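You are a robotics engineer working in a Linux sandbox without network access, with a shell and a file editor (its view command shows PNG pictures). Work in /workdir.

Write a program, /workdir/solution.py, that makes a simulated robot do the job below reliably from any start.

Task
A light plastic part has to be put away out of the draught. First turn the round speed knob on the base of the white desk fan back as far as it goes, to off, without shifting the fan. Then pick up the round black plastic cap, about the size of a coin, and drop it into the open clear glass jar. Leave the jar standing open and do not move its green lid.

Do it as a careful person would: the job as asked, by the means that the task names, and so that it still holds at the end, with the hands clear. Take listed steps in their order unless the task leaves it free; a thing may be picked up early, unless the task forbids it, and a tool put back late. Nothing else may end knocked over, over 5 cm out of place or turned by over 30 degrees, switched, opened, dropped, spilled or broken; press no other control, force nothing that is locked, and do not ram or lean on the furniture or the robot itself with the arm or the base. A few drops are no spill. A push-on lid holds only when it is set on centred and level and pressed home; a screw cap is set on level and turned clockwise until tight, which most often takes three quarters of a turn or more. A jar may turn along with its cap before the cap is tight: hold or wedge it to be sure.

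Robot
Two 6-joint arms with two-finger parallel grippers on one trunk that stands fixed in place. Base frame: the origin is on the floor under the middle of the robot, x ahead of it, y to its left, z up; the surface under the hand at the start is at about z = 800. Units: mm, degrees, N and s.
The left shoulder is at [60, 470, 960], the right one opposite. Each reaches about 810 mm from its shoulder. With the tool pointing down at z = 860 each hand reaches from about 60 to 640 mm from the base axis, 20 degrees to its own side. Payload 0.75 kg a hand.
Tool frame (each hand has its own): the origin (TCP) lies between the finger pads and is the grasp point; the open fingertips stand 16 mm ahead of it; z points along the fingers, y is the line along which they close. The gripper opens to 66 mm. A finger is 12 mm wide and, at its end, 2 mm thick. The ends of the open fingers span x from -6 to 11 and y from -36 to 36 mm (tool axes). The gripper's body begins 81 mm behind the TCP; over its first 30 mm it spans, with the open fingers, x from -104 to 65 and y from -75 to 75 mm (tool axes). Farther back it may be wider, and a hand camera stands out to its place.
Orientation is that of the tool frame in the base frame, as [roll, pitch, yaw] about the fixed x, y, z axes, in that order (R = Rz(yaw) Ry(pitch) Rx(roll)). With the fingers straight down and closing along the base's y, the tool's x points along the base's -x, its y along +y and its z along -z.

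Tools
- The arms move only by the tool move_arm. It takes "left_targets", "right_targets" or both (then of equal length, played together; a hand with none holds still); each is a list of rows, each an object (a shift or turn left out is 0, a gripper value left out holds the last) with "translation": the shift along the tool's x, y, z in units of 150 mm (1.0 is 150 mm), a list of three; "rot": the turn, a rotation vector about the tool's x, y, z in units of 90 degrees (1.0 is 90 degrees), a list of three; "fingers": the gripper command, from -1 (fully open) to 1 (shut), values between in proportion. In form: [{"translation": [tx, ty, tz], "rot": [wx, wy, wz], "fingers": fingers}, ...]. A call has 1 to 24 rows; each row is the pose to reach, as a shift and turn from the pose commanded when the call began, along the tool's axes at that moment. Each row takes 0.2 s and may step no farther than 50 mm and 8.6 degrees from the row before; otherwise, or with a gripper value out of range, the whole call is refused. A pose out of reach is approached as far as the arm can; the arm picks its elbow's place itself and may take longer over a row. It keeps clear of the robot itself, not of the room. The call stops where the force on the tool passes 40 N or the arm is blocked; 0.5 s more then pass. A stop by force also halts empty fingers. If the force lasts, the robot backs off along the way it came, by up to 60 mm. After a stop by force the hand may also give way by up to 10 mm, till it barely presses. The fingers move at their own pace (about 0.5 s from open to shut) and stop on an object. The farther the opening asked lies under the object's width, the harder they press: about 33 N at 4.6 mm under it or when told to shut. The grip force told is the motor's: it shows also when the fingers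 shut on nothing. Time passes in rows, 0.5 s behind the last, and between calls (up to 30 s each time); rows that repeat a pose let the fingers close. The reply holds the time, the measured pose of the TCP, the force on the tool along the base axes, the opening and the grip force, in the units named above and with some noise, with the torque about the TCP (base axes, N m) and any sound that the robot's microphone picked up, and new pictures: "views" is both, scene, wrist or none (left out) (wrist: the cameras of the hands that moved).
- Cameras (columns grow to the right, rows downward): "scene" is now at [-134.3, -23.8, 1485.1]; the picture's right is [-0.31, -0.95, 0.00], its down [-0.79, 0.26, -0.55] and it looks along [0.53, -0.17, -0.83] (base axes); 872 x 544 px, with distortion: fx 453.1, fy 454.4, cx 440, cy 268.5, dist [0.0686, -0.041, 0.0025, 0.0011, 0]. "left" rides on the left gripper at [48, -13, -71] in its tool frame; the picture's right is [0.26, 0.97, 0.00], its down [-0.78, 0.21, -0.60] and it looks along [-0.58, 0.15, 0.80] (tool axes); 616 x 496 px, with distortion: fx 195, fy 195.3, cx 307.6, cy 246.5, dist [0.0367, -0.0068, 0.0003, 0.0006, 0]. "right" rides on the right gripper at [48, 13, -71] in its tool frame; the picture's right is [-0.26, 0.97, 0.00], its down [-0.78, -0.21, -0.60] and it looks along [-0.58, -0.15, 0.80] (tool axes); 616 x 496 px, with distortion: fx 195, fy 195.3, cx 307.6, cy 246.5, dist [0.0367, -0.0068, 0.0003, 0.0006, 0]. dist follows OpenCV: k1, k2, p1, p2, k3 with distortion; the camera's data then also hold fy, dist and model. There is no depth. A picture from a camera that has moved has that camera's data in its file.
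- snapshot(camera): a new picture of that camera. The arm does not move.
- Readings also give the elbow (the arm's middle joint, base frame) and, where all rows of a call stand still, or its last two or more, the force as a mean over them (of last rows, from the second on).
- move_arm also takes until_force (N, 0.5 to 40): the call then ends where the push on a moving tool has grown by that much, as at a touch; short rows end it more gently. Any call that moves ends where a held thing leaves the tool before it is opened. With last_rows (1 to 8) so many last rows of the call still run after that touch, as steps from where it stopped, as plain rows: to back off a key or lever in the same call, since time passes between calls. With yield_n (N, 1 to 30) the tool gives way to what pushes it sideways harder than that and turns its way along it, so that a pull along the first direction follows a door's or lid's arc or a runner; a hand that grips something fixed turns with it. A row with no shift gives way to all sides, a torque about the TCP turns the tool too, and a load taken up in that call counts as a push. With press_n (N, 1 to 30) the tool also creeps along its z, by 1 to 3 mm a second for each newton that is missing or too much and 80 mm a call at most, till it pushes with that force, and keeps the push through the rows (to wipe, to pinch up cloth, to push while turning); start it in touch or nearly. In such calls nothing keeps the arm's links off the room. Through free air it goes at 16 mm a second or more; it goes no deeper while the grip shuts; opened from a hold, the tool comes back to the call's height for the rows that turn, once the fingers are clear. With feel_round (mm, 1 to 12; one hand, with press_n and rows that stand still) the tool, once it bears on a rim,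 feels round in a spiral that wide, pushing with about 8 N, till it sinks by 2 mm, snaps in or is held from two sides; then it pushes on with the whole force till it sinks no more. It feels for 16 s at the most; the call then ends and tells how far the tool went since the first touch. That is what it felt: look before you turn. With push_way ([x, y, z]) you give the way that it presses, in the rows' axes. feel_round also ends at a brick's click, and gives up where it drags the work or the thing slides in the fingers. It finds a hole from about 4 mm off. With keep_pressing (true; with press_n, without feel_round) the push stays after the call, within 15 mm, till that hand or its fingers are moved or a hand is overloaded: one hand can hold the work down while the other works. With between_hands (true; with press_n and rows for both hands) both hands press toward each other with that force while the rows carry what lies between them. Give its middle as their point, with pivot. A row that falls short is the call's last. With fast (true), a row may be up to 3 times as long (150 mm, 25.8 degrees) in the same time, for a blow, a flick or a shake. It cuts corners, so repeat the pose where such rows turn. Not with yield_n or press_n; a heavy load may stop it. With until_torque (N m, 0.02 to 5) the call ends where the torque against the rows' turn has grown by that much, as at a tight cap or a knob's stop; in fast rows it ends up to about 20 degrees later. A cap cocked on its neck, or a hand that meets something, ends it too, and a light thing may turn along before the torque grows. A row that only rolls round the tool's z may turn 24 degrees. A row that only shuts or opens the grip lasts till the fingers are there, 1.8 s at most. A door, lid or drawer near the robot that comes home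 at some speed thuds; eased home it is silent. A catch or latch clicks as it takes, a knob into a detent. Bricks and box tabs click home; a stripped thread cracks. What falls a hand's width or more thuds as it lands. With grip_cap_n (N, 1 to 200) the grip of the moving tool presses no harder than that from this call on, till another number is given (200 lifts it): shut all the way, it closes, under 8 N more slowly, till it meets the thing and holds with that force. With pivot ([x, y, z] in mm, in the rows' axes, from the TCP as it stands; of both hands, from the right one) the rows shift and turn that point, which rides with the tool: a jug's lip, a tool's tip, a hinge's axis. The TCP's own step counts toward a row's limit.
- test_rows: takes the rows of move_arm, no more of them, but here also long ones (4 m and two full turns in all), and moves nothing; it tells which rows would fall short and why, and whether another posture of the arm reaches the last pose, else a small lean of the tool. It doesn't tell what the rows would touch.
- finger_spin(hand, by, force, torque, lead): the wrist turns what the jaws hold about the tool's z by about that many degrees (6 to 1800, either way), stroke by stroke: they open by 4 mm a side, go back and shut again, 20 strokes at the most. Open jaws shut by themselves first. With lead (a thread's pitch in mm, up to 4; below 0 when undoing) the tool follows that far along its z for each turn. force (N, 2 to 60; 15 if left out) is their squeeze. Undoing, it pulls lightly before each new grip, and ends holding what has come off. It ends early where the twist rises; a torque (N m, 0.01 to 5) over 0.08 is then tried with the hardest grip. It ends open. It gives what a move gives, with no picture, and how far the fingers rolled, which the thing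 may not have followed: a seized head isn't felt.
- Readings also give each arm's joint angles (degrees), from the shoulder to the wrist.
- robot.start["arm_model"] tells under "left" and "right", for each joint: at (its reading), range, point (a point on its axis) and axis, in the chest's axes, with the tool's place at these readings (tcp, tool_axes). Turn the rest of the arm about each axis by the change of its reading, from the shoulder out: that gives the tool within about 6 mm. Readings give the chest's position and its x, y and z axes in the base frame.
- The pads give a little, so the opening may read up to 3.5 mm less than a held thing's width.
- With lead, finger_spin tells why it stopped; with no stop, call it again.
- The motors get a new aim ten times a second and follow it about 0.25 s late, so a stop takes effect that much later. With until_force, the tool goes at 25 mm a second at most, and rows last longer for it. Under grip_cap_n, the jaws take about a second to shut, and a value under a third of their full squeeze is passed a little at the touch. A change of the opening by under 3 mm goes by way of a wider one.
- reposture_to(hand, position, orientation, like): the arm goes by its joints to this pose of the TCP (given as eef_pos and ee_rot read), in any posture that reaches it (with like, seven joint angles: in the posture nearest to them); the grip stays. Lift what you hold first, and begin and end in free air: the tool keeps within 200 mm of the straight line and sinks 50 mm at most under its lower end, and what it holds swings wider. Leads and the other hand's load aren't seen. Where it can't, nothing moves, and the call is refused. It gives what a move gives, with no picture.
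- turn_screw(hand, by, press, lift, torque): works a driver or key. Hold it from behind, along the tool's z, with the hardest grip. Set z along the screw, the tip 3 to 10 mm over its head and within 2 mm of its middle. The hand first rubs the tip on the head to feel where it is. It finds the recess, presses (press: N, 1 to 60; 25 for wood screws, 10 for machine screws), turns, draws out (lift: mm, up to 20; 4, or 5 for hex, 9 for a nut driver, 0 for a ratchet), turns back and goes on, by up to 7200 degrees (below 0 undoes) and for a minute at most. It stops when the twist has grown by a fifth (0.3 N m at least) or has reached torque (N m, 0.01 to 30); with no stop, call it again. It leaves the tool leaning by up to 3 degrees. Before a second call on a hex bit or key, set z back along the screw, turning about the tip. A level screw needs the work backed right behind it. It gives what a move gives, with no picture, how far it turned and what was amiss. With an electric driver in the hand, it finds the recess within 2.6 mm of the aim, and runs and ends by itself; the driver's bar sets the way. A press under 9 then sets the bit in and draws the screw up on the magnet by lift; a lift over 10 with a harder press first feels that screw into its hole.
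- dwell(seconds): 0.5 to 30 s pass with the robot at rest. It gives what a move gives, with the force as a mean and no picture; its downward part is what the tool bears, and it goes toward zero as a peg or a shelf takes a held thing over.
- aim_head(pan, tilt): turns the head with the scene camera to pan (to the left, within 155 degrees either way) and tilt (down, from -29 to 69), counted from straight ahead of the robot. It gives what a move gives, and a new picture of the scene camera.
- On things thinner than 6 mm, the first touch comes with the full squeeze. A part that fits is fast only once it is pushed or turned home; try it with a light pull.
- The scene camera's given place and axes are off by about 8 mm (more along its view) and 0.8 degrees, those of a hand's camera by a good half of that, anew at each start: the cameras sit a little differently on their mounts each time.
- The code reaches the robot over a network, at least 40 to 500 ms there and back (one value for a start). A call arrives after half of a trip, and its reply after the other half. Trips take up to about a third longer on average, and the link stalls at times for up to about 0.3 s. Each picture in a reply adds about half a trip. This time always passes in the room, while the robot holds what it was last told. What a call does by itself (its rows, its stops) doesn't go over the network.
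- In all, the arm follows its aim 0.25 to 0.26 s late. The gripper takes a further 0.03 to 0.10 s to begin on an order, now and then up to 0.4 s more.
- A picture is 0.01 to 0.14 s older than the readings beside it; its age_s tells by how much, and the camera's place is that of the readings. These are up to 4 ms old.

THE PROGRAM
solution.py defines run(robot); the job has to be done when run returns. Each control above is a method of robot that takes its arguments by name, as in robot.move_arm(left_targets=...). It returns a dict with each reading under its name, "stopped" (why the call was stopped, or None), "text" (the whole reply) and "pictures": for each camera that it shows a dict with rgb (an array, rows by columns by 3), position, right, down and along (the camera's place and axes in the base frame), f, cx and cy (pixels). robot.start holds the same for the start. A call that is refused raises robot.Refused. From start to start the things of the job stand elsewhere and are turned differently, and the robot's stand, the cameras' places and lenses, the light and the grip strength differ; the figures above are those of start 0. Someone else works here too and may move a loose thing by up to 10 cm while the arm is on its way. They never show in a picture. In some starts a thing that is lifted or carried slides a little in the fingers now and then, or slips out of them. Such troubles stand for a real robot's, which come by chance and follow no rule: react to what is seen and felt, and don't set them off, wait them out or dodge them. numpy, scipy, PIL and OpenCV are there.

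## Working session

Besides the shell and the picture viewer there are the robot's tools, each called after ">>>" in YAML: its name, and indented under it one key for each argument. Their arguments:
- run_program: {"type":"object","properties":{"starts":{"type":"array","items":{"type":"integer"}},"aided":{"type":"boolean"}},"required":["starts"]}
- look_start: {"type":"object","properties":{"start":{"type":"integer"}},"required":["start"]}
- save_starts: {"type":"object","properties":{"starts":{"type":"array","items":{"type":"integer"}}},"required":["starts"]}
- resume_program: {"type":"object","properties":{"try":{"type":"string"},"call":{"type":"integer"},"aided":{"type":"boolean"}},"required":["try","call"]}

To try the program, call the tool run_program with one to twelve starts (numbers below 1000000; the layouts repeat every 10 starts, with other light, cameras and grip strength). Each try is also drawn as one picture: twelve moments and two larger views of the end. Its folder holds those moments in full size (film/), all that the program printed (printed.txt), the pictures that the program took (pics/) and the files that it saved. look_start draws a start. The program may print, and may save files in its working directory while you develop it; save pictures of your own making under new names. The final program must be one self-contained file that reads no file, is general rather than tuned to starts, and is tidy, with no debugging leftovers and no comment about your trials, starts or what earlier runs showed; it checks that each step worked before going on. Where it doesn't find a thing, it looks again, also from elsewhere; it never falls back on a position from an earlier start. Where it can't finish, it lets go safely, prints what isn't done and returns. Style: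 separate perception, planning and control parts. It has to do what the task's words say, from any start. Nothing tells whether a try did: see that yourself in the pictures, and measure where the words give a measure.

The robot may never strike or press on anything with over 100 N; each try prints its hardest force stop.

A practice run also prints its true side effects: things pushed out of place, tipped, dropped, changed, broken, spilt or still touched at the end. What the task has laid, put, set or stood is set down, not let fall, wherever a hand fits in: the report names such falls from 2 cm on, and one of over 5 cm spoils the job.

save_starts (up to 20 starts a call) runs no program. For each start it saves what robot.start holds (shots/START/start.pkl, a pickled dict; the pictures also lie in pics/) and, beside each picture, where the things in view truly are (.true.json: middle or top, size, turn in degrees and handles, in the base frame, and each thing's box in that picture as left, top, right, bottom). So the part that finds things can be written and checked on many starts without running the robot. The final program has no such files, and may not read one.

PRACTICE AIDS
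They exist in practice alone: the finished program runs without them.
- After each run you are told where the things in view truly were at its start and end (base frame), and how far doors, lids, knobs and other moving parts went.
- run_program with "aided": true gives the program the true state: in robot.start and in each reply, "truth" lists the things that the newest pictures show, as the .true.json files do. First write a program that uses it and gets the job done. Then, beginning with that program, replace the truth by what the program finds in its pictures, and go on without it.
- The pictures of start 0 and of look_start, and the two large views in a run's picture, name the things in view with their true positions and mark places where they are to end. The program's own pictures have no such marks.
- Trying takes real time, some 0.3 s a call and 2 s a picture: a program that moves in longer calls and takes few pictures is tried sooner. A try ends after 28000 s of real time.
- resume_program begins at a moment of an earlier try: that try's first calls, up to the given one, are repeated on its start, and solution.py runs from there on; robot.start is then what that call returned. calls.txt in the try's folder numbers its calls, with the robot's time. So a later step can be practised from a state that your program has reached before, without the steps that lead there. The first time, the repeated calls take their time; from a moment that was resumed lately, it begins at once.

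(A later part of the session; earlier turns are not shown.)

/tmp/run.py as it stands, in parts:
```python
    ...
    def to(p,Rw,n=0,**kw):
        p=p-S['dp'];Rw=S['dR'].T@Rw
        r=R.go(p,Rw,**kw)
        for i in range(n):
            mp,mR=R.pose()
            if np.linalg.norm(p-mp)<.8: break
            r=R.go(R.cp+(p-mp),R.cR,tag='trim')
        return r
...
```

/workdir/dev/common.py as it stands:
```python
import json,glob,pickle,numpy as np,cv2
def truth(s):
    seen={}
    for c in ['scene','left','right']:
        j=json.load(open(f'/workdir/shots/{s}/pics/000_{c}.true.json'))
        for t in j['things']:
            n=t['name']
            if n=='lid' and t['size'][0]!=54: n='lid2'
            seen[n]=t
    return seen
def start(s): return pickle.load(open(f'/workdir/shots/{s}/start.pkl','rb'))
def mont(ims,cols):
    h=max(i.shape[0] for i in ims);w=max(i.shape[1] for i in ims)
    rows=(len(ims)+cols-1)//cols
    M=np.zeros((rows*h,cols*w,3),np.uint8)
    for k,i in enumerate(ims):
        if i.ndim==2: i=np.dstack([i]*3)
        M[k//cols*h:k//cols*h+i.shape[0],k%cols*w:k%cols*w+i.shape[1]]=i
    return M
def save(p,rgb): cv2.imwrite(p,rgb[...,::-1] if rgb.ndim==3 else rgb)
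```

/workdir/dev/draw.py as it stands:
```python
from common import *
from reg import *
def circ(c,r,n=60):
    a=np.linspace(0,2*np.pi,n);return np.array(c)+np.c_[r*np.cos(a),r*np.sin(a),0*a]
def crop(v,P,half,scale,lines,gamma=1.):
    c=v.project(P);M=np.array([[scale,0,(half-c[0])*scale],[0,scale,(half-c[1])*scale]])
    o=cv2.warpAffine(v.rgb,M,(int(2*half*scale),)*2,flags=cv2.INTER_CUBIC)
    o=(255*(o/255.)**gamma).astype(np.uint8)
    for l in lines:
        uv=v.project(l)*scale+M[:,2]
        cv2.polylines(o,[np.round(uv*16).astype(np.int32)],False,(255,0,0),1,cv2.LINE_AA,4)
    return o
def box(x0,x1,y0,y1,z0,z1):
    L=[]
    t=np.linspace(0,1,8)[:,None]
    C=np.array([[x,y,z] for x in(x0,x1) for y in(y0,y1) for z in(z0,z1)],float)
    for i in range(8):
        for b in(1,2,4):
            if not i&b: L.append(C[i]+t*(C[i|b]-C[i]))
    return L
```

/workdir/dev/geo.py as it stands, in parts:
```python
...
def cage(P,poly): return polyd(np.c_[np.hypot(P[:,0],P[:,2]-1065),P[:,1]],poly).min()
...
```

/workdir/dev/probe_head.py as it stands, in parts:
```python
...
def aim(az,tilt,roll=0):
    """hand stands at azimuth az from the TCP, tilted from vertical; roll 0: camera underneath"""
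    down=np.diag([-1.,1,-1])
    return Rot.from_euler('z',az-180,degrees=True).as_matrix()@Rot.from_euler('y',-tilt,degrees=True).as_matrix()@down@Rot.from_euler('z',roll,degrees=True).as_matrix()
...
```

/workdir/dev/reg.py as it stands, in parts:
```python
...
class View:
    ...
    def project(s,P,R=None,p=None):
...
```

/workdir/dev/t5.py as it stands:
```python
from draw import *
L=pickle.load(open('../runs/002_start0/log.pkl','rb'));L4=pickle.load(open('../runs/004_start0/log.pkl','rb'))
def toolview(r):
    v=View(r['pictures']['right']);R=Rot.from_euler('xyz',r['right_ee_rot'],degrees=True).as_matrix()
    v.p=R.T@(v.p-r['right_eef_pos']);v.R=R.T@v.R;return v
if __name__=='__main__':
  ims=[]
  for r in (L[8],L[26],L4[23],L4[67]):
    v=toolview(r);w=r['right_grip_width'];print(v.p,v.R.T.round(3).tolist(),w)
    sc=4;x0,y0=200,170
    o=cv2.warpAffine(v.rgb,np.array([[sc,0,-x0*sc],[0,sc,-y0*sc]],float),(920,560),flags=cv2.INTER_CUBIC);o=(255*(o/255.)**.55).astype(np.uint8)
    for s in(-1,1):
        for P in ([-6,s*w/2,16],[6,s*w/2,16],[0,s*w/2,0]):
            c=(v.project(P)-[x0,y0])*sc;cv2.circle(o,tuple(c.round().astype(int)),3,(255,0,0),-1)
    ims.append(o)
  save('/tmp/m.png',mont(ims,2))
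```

View /tmp/m.png

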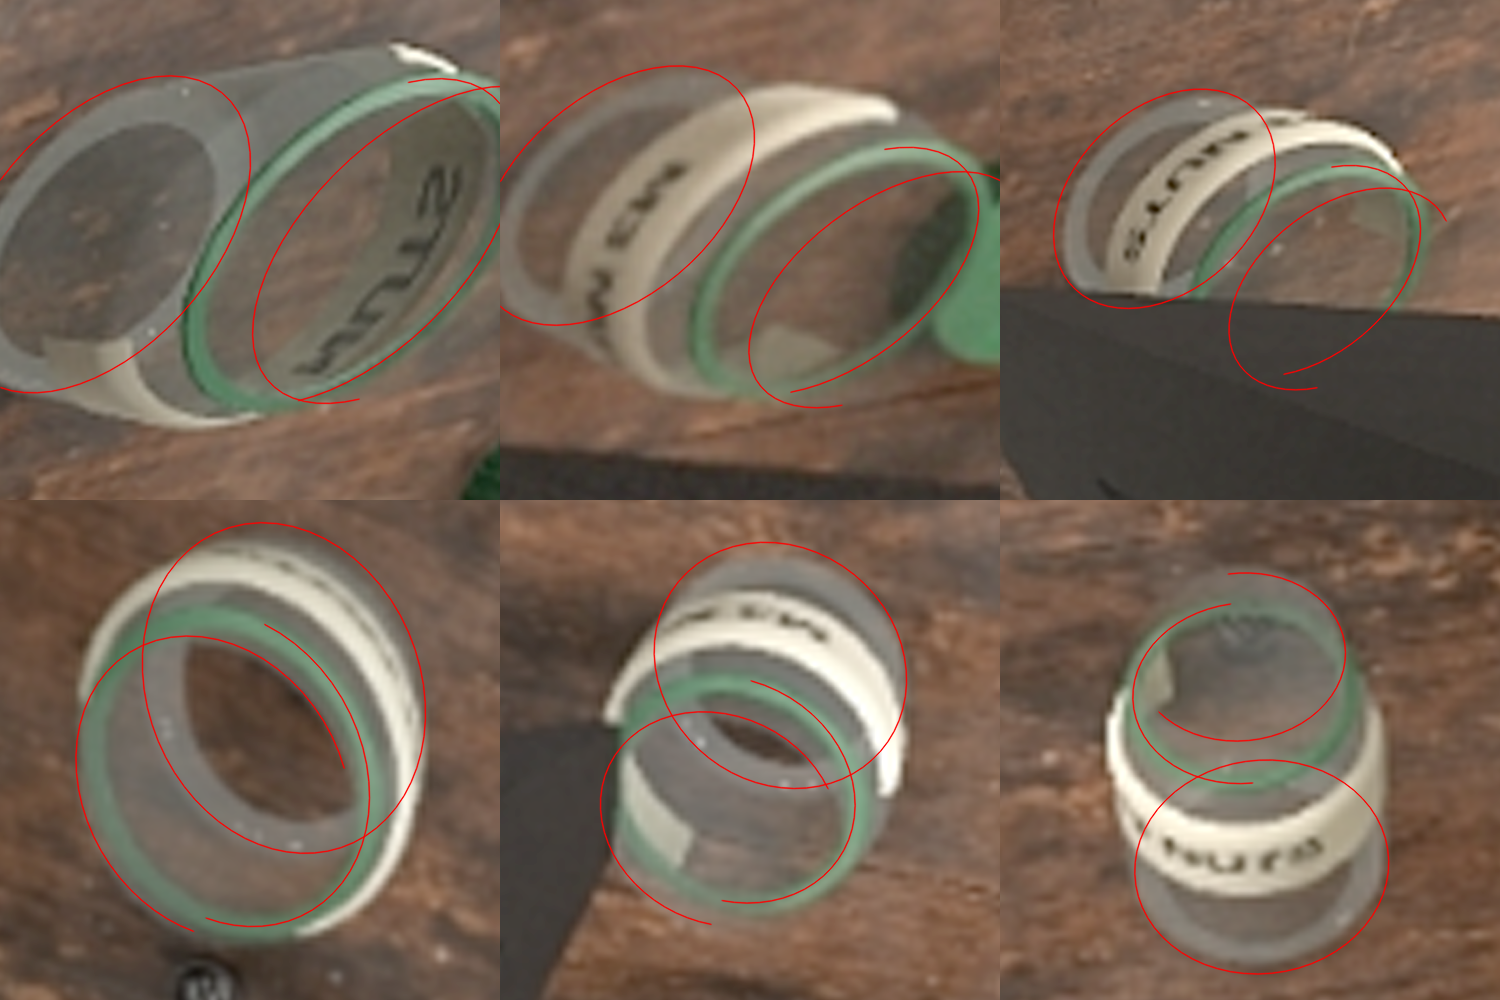

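```bash
cd /workdir/dev; cat > t9.py <<'E'
from t5 import *
from scipy.ndimage import map_coordinates
from scipy.optimize import minimize
np.set_printoptions(suppress=True,linewidth=200)
def samp(im,uv): return map_coordinates(im,[uv[...,1],uv[...,0]],order=1,mode='nearest')
def outline(w,g):
    a,m1,m2,m3,t,dw=g;A=[];B=[];Lg=30
    for s in(-1,1):
        y=s*(w+dw)/2
        c=np.array([(-a-m1*Lg,y,16-Lg),(-a,y,16),(a,y,16),(a,y+s*t,16),(a+m2*Lg,y+s*(t+m3*Lg),16-Lg)])
        for i,n in((0,14),(1,8),(3,14)):
            u=((np.arange(n)+.5)/n)[:,None];p=c[i]+u*(c[i+1]-c[i]);A.append(p);B.append(p+s*.01*(c[i+1]-c[i]))
    return np.vstack(A),np.vstack(B)
def score(v,w,T,g,gap=1.2,blur=1):
    A,B=outline(w,g);a=v.project(A-T[...,None,:]);d=v.project(B-T[...,None,:])-a
    n=np.stack([d[...,1],-d[...,0]],-1);n*=gap/np.linalg.norm(n,axis=-1,keepdims=True)
    e=samp(v.L[blur],a+n)-samp(v.L[blur],a-n)
    return np.arcsinh(e/.15).mean(-1)
def prep(r):
    v=toolview(r);v.p=np.array([48,13,-71.]);v.L={b:np.log(cv2.GaussianBlur(v.rgb.max(2).astype(np.float32),(0,0),b)+30) for b in(1,2)};return v,r['right_grip_width']
g=np.array([5.1,.2,.2,.35,2,0])
D=[prep(r) for r in (L[8],L[26],L[7],L[2],L4[67],L4[15],L4[8],L4[10])]
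GR=np.stack(np.meshgrid(*[np.arange(-9,9.1,1.)]*3),-1).reshape(-1,3)
t=GR[sum(score(v,w,GR,g,2.5,2) for v,w in D).argmax()];print(t)
x=np.r_[t,g*[1,10,10,10,1,1]]
for b,gap in((2,2.5),(1,1.2),(1,1.2)):
    o=minimize(lambda x:-np.mean([score(v,w,x[:3],x[3:]/[1,10,10,10,1,1],gap,b) for v,w in D]),x,method='Nelder-Mead',options=dict(initial_simplex=np.vstack([x,x+np.eye(9)*.6]),maxfev=1500,xatol=.01));x=o.x;print(x.round(2),o.fun)
g=x[3:]/[1,10,10,10,1,1];TT=[]
for s in range(20):
    if s==17: continue
    v,w=prep(start(s));t=GR[score(v,w,GR,g,2.5,2).argmax()]
    o=minimize(lambda t:-score(v,w,t,g),t,method='Nelder-Mead',options=dict(initial_simplex=np.vstack([t,t+np.eye(3)*.6])));print(s,t,o.x.round(1),round(o.fun,2));TT.append(o.x)
print(np.mean(TT,0),np.std(TT,0))
E
python3 t9.py
```

```text
[-5. -4.  4.]
[-3.12 -3.98  1.39  4.32  1.7   2.12  4.2   4.26  1.56] -1.8252815008163452
[-3.1  -3.92  1.16  4.54  1.66  2.13  3.96  4.23  1.52] -1.6714391708374023
[-3.13 -3.93  1.21  4.54  1.66  2.13  3.94  4.2   1.49] -1.6714938879013062
0 [-3. -4.  1.] [-3.1 -4.   0.8] -1.3
1 [-7.  1. -3.] [-7.1  0.8 -3.1] -0.79
2 [-7. -2.  8.] [-7.3 -2.1  8.2] -1.25
3 [ 2.  3. -9.] [ 1.7  3.2 -8.8] -1.05
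4 [-4.  4.  4.] [-3.6  3.8  3. ] -1.24
5 [0. 3. 0.] [0.2 2.6 1.3] -0.74
6 [-1.  9. -7.] [-0.7  8.8 -7.3] -1.21
7 [-2. -1.  1.] [-1.9 -1.4  0.8] -1.05
8 [-1.  0. -1.] [-0.8  0.4 -1.4] -1.12
9 [-5.  4. -9.] [-5.4  3.2 -9.8] -1.22
10 [-4. -1.  4.] [-3.8 -0.8  3.3] -0.97
11 [ 5. -4. -5.] [ 5.5 -4.1 -6. ] -1.13
12 [ 4.  2. -7.] [ 2.   3.2 -6.2] -0.77
13 [ 2.  0. -6.] [ 2.1  0.2 -6.1] -1.16
14 [-5. -4. -7.] [-4.5 -4.3 -8.7] -1.25
15 [ 2. -1. -6.] [ 2.4 -0.7 -7.4] -1.46
16 [-8.  0.  3.] [-7.6  0.1  1.6] -0.97
18 [ 2.  4. -4.] [ 1.9  3.9 -3.4] -1.04
19 [-9.  0. -4.] [-9.5  0.4 -3.9] -1.07
[-2.07797782  0.69498705 -2.7890277 ] [4.05296507 3.19142884 4.87140835]
```

```bash
cd /workdir/dev; cat > p1.py <<'E'
"""Turn the desk fan off at its knob, then drop the black cap into the glass jar.

The arm's readings are some millimetres and degrees off, so the hand is steered by sight:
every picture of the hand camera is matched against the wood grain of the bench, and the
camera's place on the hand is measured from the outline of the fingers.  Units: mm, degrees.
"""
from dataclasses import dataclass

import cv2
import numpy as np
from scipy import ndimage
from scipy.optimize import least_squares
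from scipy.spatial.transform import Rotation

# ======================================================================================
# Sizes of the things and of the robot
# ======================================================================================

TABLE_Z = 800.0
BENCH_AREA = (150, 760, -560, 360)      # x from, x to, y from, y to

FAN_BASE_RADIUS = 105.0
KNOB_OFFSET = 65.0                      # from the middle of the base toward the fan's front
KNOB_RINGS = ((15.5, 37.0), (14.7, 50.0))   # radius, height over the bench
KNOB_FIN = (15.0, 4.0, 50.0, 62.0)      # half length, half width, foot and top over the bench
KNOB_HEIGHT = 48.0

JAR_RADIUS, JAR_HEIGHT = 32.0, 88.0
JAR_RING_RADIUS, JAR_RING_HEIGHT = 26.3, 73.5   # the green ring under the thread
CAP_RADIUS, CAP_HEIGHT = 9.0, 10.0

TIP = np.array([3.0, 0.0, 16.0])        # the point between the fingertips, in tool axes
HAND_CAMERA = np.array([48.0, 13.0, -71.0])
FULL_OPENING = 66.0
SHOULDER = np.array([60.0, -470.0, 960.0])
UPPER_ARM, FOREARM, HAND_LENGTH = 305.9, 300.0, 199.7
UP = np.array([0.0, 0.0, 1.0])


class NotDone(Exception):
    """A step of the job cannot be finished."""


def wrap(angle):
    return (angle + 180.0) % 360.0 - 180.0


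def direction(azimuth):
    """Level unit vectors at these azimuths."""
    a = np.radians(azimuth)
    return np.stack([np.cos(a), np.sin(a), np.zeros_like(a)], -1)


def azimuth_of(vector):
    return np.degrees(np.arctan2(vector[..., 1], vector[..., 0]))


def at_height(point, height):
    return np.array([point[0], point[1], TABLE_Z + height])


def circle(centre, radius, height, count=48):
    return at_height(centre, height) + radius * direction(np.arange(count) * 360.0 / count)


def level_distance(a, b):
    return np.linalg.norm(np.asarray(a)[..., :2] - np.asarray(b)[..., :2], axis=-1)


def turn_matrix(rotation_vector):
    return Rotation.from_rotvec(rotation_vector, degrees=True).as_matrix()


def turn_vector(matrix):
    return Rotation.from_matrix(matrix).as_rotvec(degrees=True)


# ======================================================================================
# Perception
# ======================================================================================

class View:
    """A picture with its camera: `axes` (right, down, along as columns) and `place`."""

    def __init__(self, picture):
        self.rgb = np.asarray(picture["rgb"], np.float32)
        self.focal = np.array([picture["f"], picture.get("fy", picture["f"])], float)
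        self.centre = np.array([picture["cx"], picture["cy"]], float)
        self.distortion = np.array(picture.get("dist", np.zeros(5)), float)
        axes = np.column_stack([picture["right"], picture["down"], picture["along"]])
        self.axes = Rotation.from_matrix(axes).as_matrix()
        self.place = np.array(picture["position"], float)
        self.free = np.zeros(self.rgb.shape[:2], np.float32)    # 1 where the room shows
        self.free[2:-2, 2:-2] = 1.0

    def pixels(self, local):
        """Pixels of points given in the camera's own axes."""
        xy = np.clip(local[..., :2] / np.maximum(local[..., 2:], 1e-3), -50, 50)
        x, y = xy[..., 0], xy[..., 1]
        k1, k2, p1, p2, k3 = self.distortion
        limit = 1.1 * np.sum((self.centre / self.focal) ** 2)
        inside = x * x + y * y < limit
        r2 = np.minimum(x * x + y * y, limit)
        gain = 1 + r2 * (k1 + r2 * (k2 + r2 * k3))
        u = x * gain + inside * (2 * p1 * x * y + p2 * (r2 + 2 * x * x))
        v = y * gain + inside * (p1 * (r2 + 2 * y * y) + 2 * p2 * x * y)
        return np.stack([u, v], -1) * self.focal + self.centre

    def project(self, points):
        return self.pixels((np.asarray(points) - self.place) @ self.axes)

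    def flatten(self, image, grid):
        """Resample an image of this view on a grid of points."""
        uv = self.project(grid).astype(np.float32)
        return cv2.remap(image.astype(np.float32), uv, None, cv2.INTER_LINEAR,
                         borderMode=cv2.BORDER_REPLICATE)

    def sees(self, points):
        return sample(self.free, self.project(points)) > 0.5


def sample(image, uv):
    return ndimage.map_coordinates(image, [uv[..., 1], uv[..., 0]], order=1, mode="nearest")


def blur(image, sigma):
    return cv2.GaussianBlur(image.astype(np.float32), (0, 0), sigma)


def level_grid(area, height, step=1.0):
    x, y = np.meshgrid(np.arange(area[0], area[1], step), np.arange(area[2], area[3], step),
                       indexing="ij")
    return np.dstack([x, y, np.full(x.shape, TABLE_Z + height)])


def area_round(point, reach):
    return point[0] - reach, point[0] + reach, point[1] - reach, point[1] + reach


def ring_mean(image, inner, outer, step=1.0, toward=0.0, spread=180.0):
    """Mean of a flattened image over a ring, or a sector of it, round every cell."""
    n = int(outer / step) + 1
    offsets = np.moveaxis(np.mgrid[-n:n + 1, -n:n + 1], 0, -1) * step
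    radius = np.linalg.norm(offsets, axis=-1)
    kernel = (radius >= inner) & (radius <= outer)
    kernel &= np.abs(wrap(azimuth_of(offsets) - toward)) <= spread
    return cv2.filter2D(image.astype(np.float32), -1, (kernel / kernel.sum()).astype(np.float32))


def peak(score, grid):
    cell = np.unravel_index(np.argmax(score), score.shape)
    return grid[cell].copy(), float(score[cell])


def best_shift(score_of, dimensions, reach, count=15):
    """The shift within `reach` that scores highest on a lattice, and its score."""
    ticks = [np.linspace(-reach, reach, count)] * dimensions + [[0.0]] * (3 - dimensions)
    shifts = np.stack(np.meshgrid(*ticks), -1).reshape(-1, 3)
    return peak(score_of(shifts[:, None, :]), shifts)


def hit_table(origin, rays):
    return origin + rays * (TABLE_Z - origin[2]) / rays[:, 2:]


# ---- where a camera is --------------------------------------------------------------

def wood_mask(view):
    red, green, blue = np.moveaxis(blur(view.rgb, 2.0) + 4, -1, 0)
    mask = ((red > 1.22 * blue) & (red > 1.13 * green) & (red < 2.6 * green)).astype(np.uint8)
    mask = cv2.morphologyEx(mask, cv2.MORPH_OPEN, np.ones((5, 5), np.uint8))
    return cv2.morphologyEx(mask, cv2.MORPH_CLOSE, np.ones((11, 11), np.uint8)) * view.free


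class BenchMap:
    """The bench's wood grain as the scene camera saw it; other views are located on it."""

    CELL = 2.0
    HALF_PATCH = 12
    FEWEST_MATCHES = 12

    def __init__(self, scene):
        self.scene = scene
        self.fine_grid = level_grid(BENCH_AREA, 0.0, self.CELL / 2)
        self.grid = self._halve(self.fine_grid)
        self.grain = self._grain(scene)[0]

    @staticmethod
    def _halve(image):
        return cv2.resize(image, None, fx=0.5, fy=0.5, interpolation=cv2.INTER_AREA)

    def _grain(self, view):
        tone = np.log(view.rgb @ [0.5, 0.35, 0.15] + 10)
        flat = self._halve(view.flatten(np.dstack([tone, wood_mask(view)]), self.fine_grid))
        wood = cv2.erode((flat[..., 1] > 0.9).astype(np.float32), np.ones((3, 3), np.uint8))
        fine, coarse = (blur(flat[..., 0] * wood, s) / (blur(wood, s) + 1e-4) for s in (0.8, 5))
        return (fine - coarse) * wood, wood

    def _matches(self, view, search, tolerance):
        """Patches of grain: where the view puts them and where the map has them."""
        grain, wood = self._grain(view)
        half = self.HALF_PATCH
        cover = cv2.blur(wood, (2 * half + 1, 2 * half + 1))
        seen, mapped = [], []
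        for i, j in np.argwhere(cover[half:-half:8, half:-half:8] > 0.7) * 8 + half:
            top, left = max(0, i - half - search), max(0, j - half - search)
            window = self.grain[top:i + half + search + 1, left:j + half + search + 1]
            patch = grain[i - half:i + half + 1, j - half:j + half + 1]
            fit = cv2.matchTemplate(window, patch, cv2.TM_CCOEFF_NORMED)
            a, b = np.unravel_index(fit.argmax(), fit.shape)
            if fit[a, b] < 0.4 or a in (0, fit.shape[0] - 1) or b in (0, fit.shape[1] - 1):
                continue
            rest = [0.5 * (before - after) / min(before - 2 * here + after, -1e-6)
                    for before, here, after in (fit[a - 1:a + 2, b], fit[a, b - 1:b + 2])]
            seen.append(self.grid[i, j])
            mapped.append(self.grid[top + half + a, left + half + b]
                          + self.CELL * np.append(rest, 0))
        seen, mapped = np.reshape(seen, (-1, 3)), np.reshape(mapped, (-1, 3))
        if len(seen) < self.FEWEST_MATCHES:
            return seen, mapped
        agree = cv2.findHomography(seen[:, :2], mapped[:, :2], cv2.RANSAC, tolerance,
                                   maxIters=4000)[1].ravel() > 0
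        return seen[agree], mapped[agree]

    def locate(self, view, level_map=False):
        """Correct the view's camera pose, and with `level_map` the map's own tilt too.

        Returns False, with the view as it was, if too little grain is recognised.
        """
        scene, given = self.scene, (view.axes, view.place)
        for search, tolerance in ((30, 5.0), (5, 2.0), (3, 1.2)):
            seen, mapped = self._matches(view, search, tolerance)
            if len(seen) < self.FEWEST_MATCHES:
                view.axes, view.place = given
                return False
            rays, map_rays = seen - view.place, mapped - scene.place
            weight = 200 / np.maximum(np.linalg.norm(rays, axis=1, keepdims=True), 200)

            def misfit(x):
                here = hit_table(view.place + x[:3], rays @ turn_matrix(x[3:6]).T)
                there = hit_table(scene.place, map_rays @ turn_matrix([*x[6:], 0]).T)
                return np.concatenate([((here - there)[:, :2] * weight).ravel(),
                                       x[:6] * 0.02, x[6:] * (0.3 if level_map else 1e3)])

            x = least_squares(misfit, np.zeros(8), loss="soft_l1").x
            view.place, view.axes = view.place + x[:3], turn_matrix(x[3:6]) @ view.axes
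            if level_map:
                scene.axes = turn_matrix([*x[6:], 0]) @ scene.axes
                self.grain = self._grain(scene)[0]
        return True


# ---- the fingers --------------------------------------------------------------------

def finger_corners(opening, side, length):
    """The outline of a finger's end as its camera sees it, from the tip point in tool axes."""
    inner = opening / 2 + 0.75
    corners = np.array([(-4.5 - 0.166 * length, inner, -length),
                        (-4.5, inner, 0), (4.5, inner, 0), (4.5, inner + 4.2, 0),
                        (4.5 + 0.213 * length, inner + 4.2 + 0.394 * length, -length)])
    return corners * [1, side, 1]


def hide_fingers(view, opening, mount, mount_axes):
    """Mark the fingers in a hand view as not showing the room."""
    for side in (-1, 1):
        corners = view.pixels((finger_corners(opening, side, 30) - mount) @ mount_axes)
        corners[0] += 15 * (corners[0] - corners[1])
        corners[4] += 15 * (corners[4] - corners[3])
        cv2.fillPoly(view.free, [corners.round().astype(np.int32)], 0.0)
    view.free = cv2.erode(view.free, np.ones((5, 5), np.uint8))


def measure_mount(samples, mount_axes):
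    """The hand camera's place from the tip point, from (view, opening) pairs."""
    mount = HAND_CAMERA - TIP
    for reach, count, gap in ((15.0, 21, 2.5), (2.0, 9, 1.2), (0.5, 7, 1.2)):
        def contrast(shifts):
            total = 0.0
            for view, opening in samples:
                tone = np.log(blur(view.rgb.max(-1), 0.8 * gap) + 30)
                for side in (-1, 1):
                    corners = finger_corners(opening, side, 30)
                    for k, n in ((0, 15), (1, 9), (3, 15)):
                        edge = np.linspace(corners[k], corners[k + 1], n)
                        uv = view.pixels((edge - mount - shifts) @ mount_axes)
                        middle = (uv[:, 1:] + uv[:, :-1]) / 2
                        out = np.diff(uv, axis=1)[..., ::-1] * [side, -side]
                        out *= gap / np.linalg.norm(out, axis=-1, keepdims=True)
                        step = sample(tone, middle + out) - sample(tone, middle - out)
                        total = total + np.arcsinh(step / 0.15).sum(-1)
            return total
        mount = mount + best_shift(contrast, 3, reach, count)[0]
    return mount


# ---- outlines of things -------------------------------------------------------------

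def silhouette(view, parts):
    """Pixels along the joint outline of convex parts, with their outward normals."""
    hulls = [cv2.convexHull(view.project(part).astype(np.float32))[:, 0] for part in parts]
    points, normals = [], []
    for hull in hulls:
        loop = np.vstack([hull, hull[:1]])
        along = np.append(0, np.cumsum(np.linalg.norm(np.diff(loop, axis=0), axis=1)))
        even = np.column_stack([np.interp(np.linspace(0, along[-1], 61), along, c) for c in loop.T])
        for a, b in zip(even, even[1:]):
            middle = tuple((a + b) / 2)
            if all(cv2.pointPolygonTest(h, middle, False) < 0 for h in hulls if h is not hull):
                points.append(middle)
                normals.append((b - a)[::-1] * [1, -1] / (np.linalg.norm(b - a) + 1e-9))
    return np.array(points), np.array(normals)


def fit_outline(view, tone, parts, reach):
    """The level shift that lays the parts' outline on steps from low tone inside to high
    tone outside, and the strength of those steps."""
    anchor = np.vstack(parts).mean(0)
    pixel = np.linalg.norm(anchor - view.place) / view.focal[0]
    total = np.zeros(3)
    for span in (reach, reach / 6, reach / 30):
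        gap = max(1.2, span / 8 / pixel)
        smooth = blur(tone, 0.6 * gap)
        points, normals = silhouette(view, [part + total for part in parts])

        def contrast(shifts):
            uv = points + view.project(anchor + total + shifts) - view.project(anchor + total)
            step = sample(smooth, uv + gap * normals) - sample(smooth, uv - gap * normals)
            return np.mean(np.arcsinh(step / 0.1) * sample(view.free, uv), -1)

        shift, strength = best_shift(contrast, 2, span, 21)
        total = total + shift
    return total, strength


# ---- the fan ------------------------------------------------------------------------

@dataclass
class Fan:
    knob: np.ndarray    # on the knob's axis
    heading: float      # the azimuth that it blows toward

    def angle_to_off(self, pointer):
        """How far the knob has to go anticlockwise; the 0 mark lies toward the column."""
        return wrap(self.heading + 180.0 - pointer)


def find_fan(view):
    """The fan is a white disc of the base's size with a grey knob off its middle."""
    whiteness = view.rgb.min(-1) * view.free
    grid = level_grid((150, 900, -750, 500), 6.0, 3.0)
    flat = view.flatten(whiteness, grid)
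    white = flat > 0.45 * np.percentile(whiteness, 99)
    base, roundness = peak(ring_mean(white, 80, 99, 3.0) - ring_mean(white, 113, 130, 3.0), grid)
    if roundness < 0.75:
        return None
    whiteness = whiteness / np.median(flat[level_distance(grid, base) < 95])
    rim = np.vstack([circle(base, FAN_BASE_RADIUS, height) for height in (1.0, 10.0)])
    base = base + fit_outline(view, -whiteness, [rim], 12.0)[0]

    grid = level_grid(area_round(base, 120), KNOB_HEIGHT)
    flat = view.flatten(whiteness, grid)
    plinth = ring_mean(flat, 22, 30)
    likely = (np.abs(level_distance(grid, base) - KNOB_OFFSET) < 12) & (plinth > 0.75)
    knob, contrast = peak((plinth - ring_mean(flat, 0, 17)) * likely, grid)
    return Fan(knob, float(azimuth_of(knob - base))) if contrast > 0.2 else None


def knob_parts(knob, pointer):
    body = np.vstack([circle(knob, radius, height) for radius, height in KNOB_RINGS])
    length, width, foot, top = KNOB_FIN
    fin = [at_height(knob, height) + a * direction(pointer) + b * direction(pointer + 90)
           for a in (-length, length) for b in (-width, width) for height in (foot, top)]
    return [body, np.array(fin)]


def measure_knob(view, knob, reach):
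    """The knob's place and the azimuth of its white pointer in a close view, or None."""
    tone = np.log(view.rgb.mean(-1) + 30)
    fits = [fit_outline(view, tone, knob_parts(knob, fin), reach) for fin in range(0, 180, 15)]
    knob = knob + max(fits, key=lambda fit: fit[1])[0]
    angles = np.arange(0.0, 360.0, 0.5)
    for _ in range(2):
        mark = at_height(knob, KNOB_FIN[3]) + np.linspace(6, 13, 8)[:, None, None] * direction(angles)
        left, on, right = (sample(tone, view.project(mark + side * direction(angles + 90)))
                           for side in (-2.4, 0.0, 2.4))
        stripe = np.mean(on - np.maximum(left, right), 0)
        pointer, clarity = peak(ndimage.gaussian_filter1d(stripe, 4, mode="wrap"), angles)
        shift, strength = fit_outline(view, tone, knob_parts(knob, pointer), 2.0)
        knob = knob + shift
    return (knob, float(pointer)) if strength > 0.7 and clarity > 0.08 else None


# ---- the jar ------------------------------------------------------------------------

def find_jar(view):
    """The jar's place, from the thin green ring round its neck (the lid is a full disc)."""
    red, green, blue = np.moveaxis(blur(view.rgb, 0.6), -1, 0)
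    greenness = np.clip((green - (0.7 * red + 0.3 * blue)) / (green + 30), -0.03, 0.2)

    def ring_score(area, step):
        grid = level_grid(area, JAR_RING_HEIGHT, step)
        flat, free = view.flatten(greenness, grid), view.flatten(view.free, grid)
        total, shown = 0.0, 0.0
        for toward in range(0, 360, 30):
            inside, on, outside = (
                ring_mean(flat, JAR_RING_RADIUS + a, JAR_RING_RADIUS + b, step, toward, 15)
                for a, b in ((-9, -5), (-1.6, 1.6), (5, 9)))
            visible = ring_mean(free, JAR_RING_RADIUS - 3, JAR_RING_RADIUS + 3, step, toward, 15)
            total = total + np.tanh((on - np.maximum(inside, outside)) / 0.08) * visible
            shown = shown + visible
        return peak(total / np.maximum(shown, 8), grid)

    jar, score = ring_score(BENCH_AREA, 1.5)
    return ring_score(area_round(jar, 42), 0.4)[0] if score > 0.3 else None


# ---- the cap ------------------------------------------------------------------------

def find_cap(view, excluded):
    return None


def find_clutter(view):
    """A grid and the distance from each cell to white or green things lying on the bench."""
    step = 3.0
    grid = level_grid(BENCH_AREA, 12.0, step)
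    red, green, blue = np.moveaxis(view.flatten(view.rgb, grid), -1, 0)
    solid = (blue > 0.4 * np.percentile(view.rgb[..., 2], 99)) | (green > 1.4 * red + 8)
    solid = ndimage.binary_opening(solid, np.ones((9, 9)))
    return grid, step * ndimage.distance_transform_edt(~solid)


E
cat > p2.py <<'E'
# ======================================================================================
# Planning
#
# A pose of the hand is (x, y, z, yaw, lean): the point between the fingertips, the
# azimuth of the hand's bracket side (tool -x), and how far the hand leans from upright
# toward that side.  The fingers always close along a level line.
# ======================================================================================

POSE_SCALE = np.array([1.0, 1.0, 1.0, 2.0, 3.0])    # mm that the hand's body moves per unit
ROOMY = 35.0                                        # more clearance than this gains nothing
KNOB_OPENING, CAP_OPENING = 50.0, 44.0
STROKE = 32.0                                       # the longest turn of the knob in one grip


def make_pose(tip, yaw, lean):
    yaw, lean = np.broadcast_arrays(yaw, lean)
    tip = np.broadcast_to(tip, yaw.shape + (3,))
    return np.concatenate([tip, yaw[..., None], lean[..., None]], -1).astype(float)


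def raised(pose, height):
    return pose + np.array([0, 0, height, 0, 0])


def tool_axes(poses):
    side, lean = direction(poses[..., 3]), np.radians(poses[..., 4:])
    x = UP * np.sin(lean) - side * np.cos(lean)
    z = -UP * np.cos(lean) - side * np.sin(lean)
    return np.stack([x, np.cross(z, x), z], -1)


def pose_of(tip, axes):
    """The nearest pose to a hand's true place, its yaw within the wrist's range."""
    arm = azimuth_of(tip - SHOULDER)
    yaw = arm + wrap(azimuth_of(axes[:, 1]) - 90 - arm)
    return make_pose(tip, yaw, np.degrees(np.arctan2(axes[2, 0], -axes[2, 2])))


def pose_distance(a, b):
    return np.linalg.norm((a - b) * POSE_SCALE, axis=-1)


def arm_posture(tips, axes):
    """Elbow, wrist, and by how much the arm would be beyond its comfortable range."""
    reach = tips - axes @ (TIP + [0, 0, HAND_LENGTH]) - SHOULDER
    length = np.linalg.norm(reach, axis=-1)
    out = direction(azimuth_of(reach))
    cosine = (UPPER_ARM ** 2 + length ** 2 - FOREARM ** 2) / (2 * UPPER_ARM * length)
    rise = (np.arcsin(reach[..., 2] / length) + np.arccos(np.clip(cosine, -1, 1)))[..., None]
    elbow = UPPER_ARM * (out * np.cos(rise) + UP * np.sin(rise))
    fore, across = (reach - elbow) / FOREARM, np.cross(UP, out)
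    hand = np.stack([fore, across, np.cross(fore, across)], -2) @ axes
    roll = np.degrees(np.arctan2(hand[..., 1, 2], -hand[..., 2, 2]))
    bend = np.degrees(np.arccos(np.clip(hand[..., 0, 2], -1, 1)))
    twist = np.degrees(np.arctan2(hand[..., 0, 1], -hand[..., 0, 0]))
    beyond = (length - 592, 250 - length, np.abs(roll) - 110, bend - 119, 18 - bend,
              np.abs(twist) - 155)
    return SHOULDER + elbow, SHOULDER + reach, sum(np.maximum(b, 0) for b in beyond)


def hand_spheres(opening):
    """Spheres (x, y, z from the tip point, radius) that cover the hand."""
    spheres = [(53, 14, -78, 12), (-50, 0, -122, 18),                    # camera, bracket's stem
               (0, 0, -122, 36), (0, 0, -160, 34), (0, 0, -200, 38)]     # motor, wrist
    for side in (-1, 1):
        inner = opening / 2
        spheres += [(3 + x, side * (inner + y), z, r) for x, y, z, r in (    # finger
            (-2.5, 2.5, 13.5, 2.5), (2.5, 2.5, 13.5, 2.5), (0, 3, 4, 7), (0, 6, -10, 11),
            (0, 10, -28, 16), (0, 13, -50, 24))]
        spheres += [(x, side * y, -84, 13) for x, y in (                     # rail
            (-24, 10), (24, 10), (-21, 28), (21, 28), (-17, 46), (17, 46), (-12, 64), (12, 64))]
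        spheres += [(x, side * 11, z, 13) for x, z in (                      # bracket
            (-99, -109), (-103, -116), (-79, -119), (-83, -126))]
    return np.array(spheres, float) - np.append(TIP, 0)


class Revolved:
    """Signed distance to a solid of revolution, given its outline as (radius, along) pairs."""

    SPAN = 400

    def __init__(self, outline):
        solid = np.zeros((2 * self.SPAN, self.SPAN), np.uint8)
        cv2.fillPoly(solid, [np.array(outline, np.int32) + [0, self.SPAN]], 1)
        self.table = (ndimage.distance_transform_edt(1 - solid)
                      - ndimage.distance_transform_edt(solid))

    def distance(self, offsets, axis):
        along = offsets @ axis
        radius = np.sqrt(np.maximum(np.sum(offsets ** 2, -1) - along ** 2, 0))
        return sample(self.table, np.stack([radius, along + self.SPAN], -1))


class World:
    """What is known to stand on the bench, and how the arm fits among it."""

    FAN_AXIS_HEIGHT = 265.0
    CLUTTER_HEIGHT = 18.0
    DECK_FRONT, DECK_Z = 205.0, 835.0       # the robot's own deck

    def __init__(self, fan, jar, clutter):
        self.fan, self.jar, self.clutter = fan, jar, clutter
        self.arm_offset = np.zeros(3)       # true places less the arm's readings
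        self.fan_head = Revolved([(0, 20), (60, 18), (100, 12), (113, 5), (126, -8), (135, -27),
                                  (122, -60), (100, -77), (110, -130), (55, -182), (0, -182)])
        self.fan_foot = Revolved([(0, 0), (105, 0), (105, 13), (95, 21), (32, 38), (22, 60),
                                  (22, 230), (0, 230)])
        self.fan_knob = Revolved([(0, 0), (36, 0), (36, 36), (16, 36), (16, 62), (0, 62)])
        self.jar_body = Revolved([(0, 0), (JAR_RADIUS, 0), (JAR_RADIUS, 66), (26, JAR_HEIGHT),
                                  (0, JAR_HEIGHT)])

    def _distance(self, points):
        ahead, knob = direction(self.fan.heading), at_height(self.fan.knob, 0)
        grid, gaps = self.clutter
        cells = (points[..., :2] - grid[0, 0, :2]) / (grid[1, 1, :2] - grid[0, 0, :2])
        over_clutter = points[..., 2] - TABLE_Z - self.CLUTTER_HEIGHT
        distances = [
            self.fan_head.distance(points - knob - self.FAN_AXIS_HEIGHT * UP, ahead),
            self.fan_foot.distance(points - knob + KNOB_OFFSET * ahead, UP),
            self.fan_knob.distance(points - knob, UP),
            np.hypot(sample(gaps, cells[..., ::-1]), np.maximum(over_clutter, 0)),
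            np.maximum(points[..., 0] - self.DECK_FRONT, points[..., 2] - self.DECK_Z)]
        if self.jar is not None:
            distances.append(self.jar_body.distance(points - at_height(self.jar, 0), UP))
        return np.minimum.reduce(distances)

    def assess(self, poses, opening):
        """Per pose: the clearance of the fingers, that of the rest, and the arm's strain."""
        axes, spheres = tool_axes(poses), hand_spheres(opening)
        elbow, wrist, strain = arm_posture(poses[..., :3] - self.arm_offset, axes)
        forearm = np.linspace(wrist, elbow, 9, axis=-2)[..., 1:, :] + self.arm_offset
        hand = poses[..., None, :3] + spheres[:, :3] @ np.swapaxes(axes, -1, -2)
        points = np.concatenate([hand, forearm], -2)
        radii = np.append(spheres[:, 3], [36, 36, 28, 24, 24, 30, 40, 45])
        finger = np.append(spheres[:, 2] > -50, np.zeros(8, bool))
        floor = np.where(finger, TABLE_Z - 12, TABLE_Z + CAP_HEIGHT)
        gaps = np.minimum(self._distance(points), points[..., 2] - floor) - radii
        return gaps[..., finger].min(-1), gaps[..., ~finger].min(-1), strain

    def clearance(self, poses, opening):
        fingers, body, _ = self.assess(poses, opening)
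        return np.minimum(fingers, body)


def plan_path(world, start, goal, opening):
    """Poses from start to goal whose straight legs gain clearance soon after either end."""
    ends = np.array([start, goal])
    end_fingers, end_body, end_strain = world.assess(ends, opening)

    def judge(paths):
        poses = np.linspace(paths[:, :-1], paths[:, 1:], 14, axis=2).reshape(len(paths), -1, 5)
        fingers, body, strain = world.assess(poses, opening)
        away = pose_distance(poses[..., None, :], ends)
        lack, loss = 0.0, 0.0
        for gap, end_gap in ((fingers, end_fingers), (body, end_body)):
            lack = lack + np.maximum(np.minimum((end_gap + 0.2 * away).min(-1), ROOMY) - gap, 0)
            loss = loss + np.maximum(np.minimum((end_gap + 0.1 * away).min(-1) - 3, 6) - gap, 0)
        loss = loss + np.maximum(strain - end_strain.max() - 2, 0)
        length = pose_distance(paths[:, :-1], paths[:, 1:]).sum(-1)
        return length + 8 * lack.max(-1) + 20 * lack.mean(-1) + 200 * loss.max(-1), lack, loss

    best = np.linspace(start, goal, 5)
    cost, lack, loss = judge(best[None])
    if lack.max() < 3 and loss.max() == 0:
        return ends
    random = np.random.default_rng(0)
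    scale = max(pose_distance(start, goal) / 4, 30)
    for _ in range(3):
        paths = best[None]
        for spread in np.geomspace(scale, 3, 18):
            trials = paths[random.integers(len(paths), size=60)]
            noise = random.normal(size=(60, 3, 5)) * (random.random((60, 3, 1)) < 0.5)
            trials[:, 1:-1] += spread * (noise + random.normal(size=(60, 1, 5))) / 2 / POSE_SCALE
            paths = np.concatenate([paths, trials])
            paths = paths[np.argsort(judge(paths)[0])[:6]]
        best = paths[0]
        if judge(best[None])[2].max() < 1:
            return best
        scale *= 1.5
    raise NotDone("there is no free way for the hand")


def knob_pose(fan, yaw, lean, back=0.0):
    """The fingers round the knob, their tips a little past its axis, or drawn back from it."""
    pose = make_pose(at_height(fan.knob, 50.5), yaw, lean)
    pose[..., :3] += tool_axes(pose)[..., 2] * (8.0 - back)
    return pose


def plan_strokes(world):
    """Yaw at the start of a stroke, its length and the lean: the hand must fit under the cage."""
    yaws, leans = world.fan.heading + np.arange(-40.0, 81.0, 2.0), np.arange(46.0, 61.0)
    poses = knob_pose(world.fan, yaws[:, None], leans[None, :])
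    _, body, strain = world.assess(poses, KNOB_OPENING)
    for length, needed in ((STROKE, 8.0), (24.0, 6.0), (16.0, 2.0)):
        window = int(length / 2) + 1
        room = np.lib.stride_tricks.sliding_window_view(body - 5 * strain, window, axis=0)
        score = room.min(-1) + 0.1 * room.mean(-1)
        i, j = np.unravel_index(score.argmax(), score.shape)
        if room[i, j].min() >= needed:
            return yaws[i], length, leans[j]
    raise NotDone("the hand does not fit to the fan's knob")


def choose_pose(world, poses, opening, heights, now):
    """Of candidate poses, the roomiest and most upright one that can be come down to."""
    fingers, body, strain = world.assess(np.array([raised(poses, h) for h in heights]), opening)
    room = np.minimum(np.minimum(fingers + 12, body).min(0), ROOMY)
    score = (np.minimum(room, 20) + 0.3 * room - 0.25 * np.abs(poses[:, 4])
             - 0.02 * np.abs(poses[:, 3] - now[3]) - 5 * strain.max(0))
    best = np.argmax(score)
    if min(fingers[:, best].min(), body[:, best].min()) < 0 or strain[:, best].max() > 5:
        raise NotDone("the hand cannot get to where it has to be")
    return poses[best]


def orientations_at(point):
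    yaws, leans = np.meshgrid(np.arange(-150.0, 151.0, 7.5), np.arange(-45.0, 36.0, 5.0))
    return azimuth_of(point - SHOULDER) + yaws.ravel(), leans.ravel()


def grasp_pose(cap, yaw, lean):
    """The fingertips either side of the cap, their lowest corner just off the bench."""
    sine = np.sin(np.radians(lean))[..., None]
    return make_pose(at_height(cap, 2.0) + 5 * np.abs(sine) * UP - 5 * sine * direction(yaw),
                     yaw, lean)


def release_pose(jar, held, yaw, lean):
    """The cap, held at `held` in tool axes from the tip point, in the middle of the mouth."""
    pose = make_pose(at_height(jar, JAR_HEIGHT + 4.0), yaw, lean)
    pose[..., :3] -= tool_axes(pose) @ held
    return pose


def viewpoints(world):
    """Poses high over the bench in front of the fan from which the hand camera may search."""
    spots = (((330, 170, 230), 20, 0), ((350, 290, 200), 60, -15), ((400, 200, 190), 150, 0),
             ((300, 80, 200), 130, 0), ((380, 300, 190), -20, -15), ((260, 250, 200), -60, 0))
    poses = np.array([make_pose([world.fan.knob[0] - 480 + x, world.fan.knob[1] + y, TABLE_Z + z],
                                yaw, lean) for (x, y, z), yaw, lean in spots])
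    fingers, body, strain = world.assess(poses, FULL_OPENING)
    return poses[(np.minimum(fingers, body) > 30) & (strain == 0)]


E
cat > p3.py <<'E'
# ======================================================================================
# Control
# ======================================================================================

class Blocked(Exception):
    """A move ended early."""


class Arm:
    """Moves one arm in the frame of its own readings."""

    MOST_ROWS = 23

    def __init__(self, robot, side):
        self.robot, self.side, self.reply = robot, side, robot.start
        self.aim = self.reading()

    def reading(self):
        """The TCP's place and axes."""
        angles = self.reply[f"{self.side}_ee_rot"]
        return (np.array(self.reply[f"{self.side}_eef_pos"], float),
                Rotation.from_euler("xyz", angles, degrees=True).as_matrix())

    @property
    def opening(self):
        return float(self.reply[f"{self.side}_grip_width"])

    def _send(self, frames, opening=None, **options):
        place, axes = self.aim
        rows = [{"translation": ((p - place) @ axes / 150).tolist(),
                 "rot": (turn_vector(axes.T @ a) / 90).tolist()} for p, a in frames]
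        if opening is not None:
            rows[0]["fingers"] = float(np.clip(1 - 2 * opening / FULL_OPENING, -1, 1))
        self.reply = self.robot.move_arm(**{f"{self.side}_targets": rows}, **options)
        self.aim = frames[-1]
        if self.reply["stopped"] or "out of reach" in self.reply["text"]:
            self.aim = self.reading()
            raise Blocked(self.reply["stopped"] or "a pose was out of reach")

    def follow(self, frames, step=30.0, opening=None):
        """Go through (place, axes) frames on straight legs, `step` mm a row at the most."""
        rows = []
        for (place, axes), (to_place, to_axes) in zip([self.aim] + frames, frames):
            turn = turn_vector(axes.T @ to_axes)
            count = int(max(np.linalg.norm(to_place - place), 4 * np.linalg.norm(turn)) / step) + 1
            rows += [(place + (to_place - place) * part, axes @ turn_matrix(turn * part))
                     for part in np.arange(1, count + 1) / count]
        for first in range(0, len(rows), self.MOST_ROWS):
            self._send(rows[first:first + self.MOST_ROWS], opening)

    def trim(self, tip, tolerance):
        """Lead the command on until the joints' friction lets the fingertips arrive."""
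        for _ in range(6):
            place, axes = self.reading()
            miss = tip - place - axes @ TIP
            if np.linalg.norm(miss) < tolerance or np.linalg.norm(self.aim[0] + miss - place) > 35:
                return
            self._send([(self.aim[0] + np.clip(miss, -8, 8), self.aim[1])])

    def set_fingers(self, opening, **options):
        self._send([self.aim], opening, **options)

    def picture(self):
        self._send([self.aim], views="wrist")
        return self.reply["pictures"][self.side]


class GuidedHand:
    """The right hand, steered in the bench map's frame with the help of its camera."""

    def __init__(self, arm, bench):
        self.arm, self.bench = arm, bench
        self.offset, self.twist = np.zeros(3), np.eye(3)    # from the readings to the truth
        self.mount = HAND_CAMERA - TIP
        self.finger_views = []
        self.map_levelled = False
        self.located = False

    def frame(self):
        """The true tip point and tool axes."""
        place, axes = self.arm.reading()
        return place + axes @ TIP + self.offset, self.twist @ axes

    def pose(self):
        return pose_of(*self.frame())

    def look(self, calibrate=False):
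        """Take a picture, locate it on the bench and so learn where the hand truly is."""
        view = View(self.arm.picture())
        read_place, read_axes = self.arm.reading()
        mount_axes = read_axes.T @ view.axes
        if calibrate:
            self.finger_views = self.finger_views[-4:] + [(view, self.arm.opening)]
            self.mount = measure_mount(self.finger_views, mount_axes)
        hide_fingers(view, self.arm.opening, self.mount, mount_axes)
        tip, axes = self.frame()
        view.place, view.axes = tip + axes @ self.mount, axes @ mount_axes
        self.located = self.bench.locate(view, level_map=not self.map_levelled)
        if self.located:
            self.map_levelled = True
            axes = view.axes @ mount_axes.T
            self.twist = axes @ read_axes.T
            self.offset = view.place - axes @ self.mount - read_place - read_axes @ TIP
        return view

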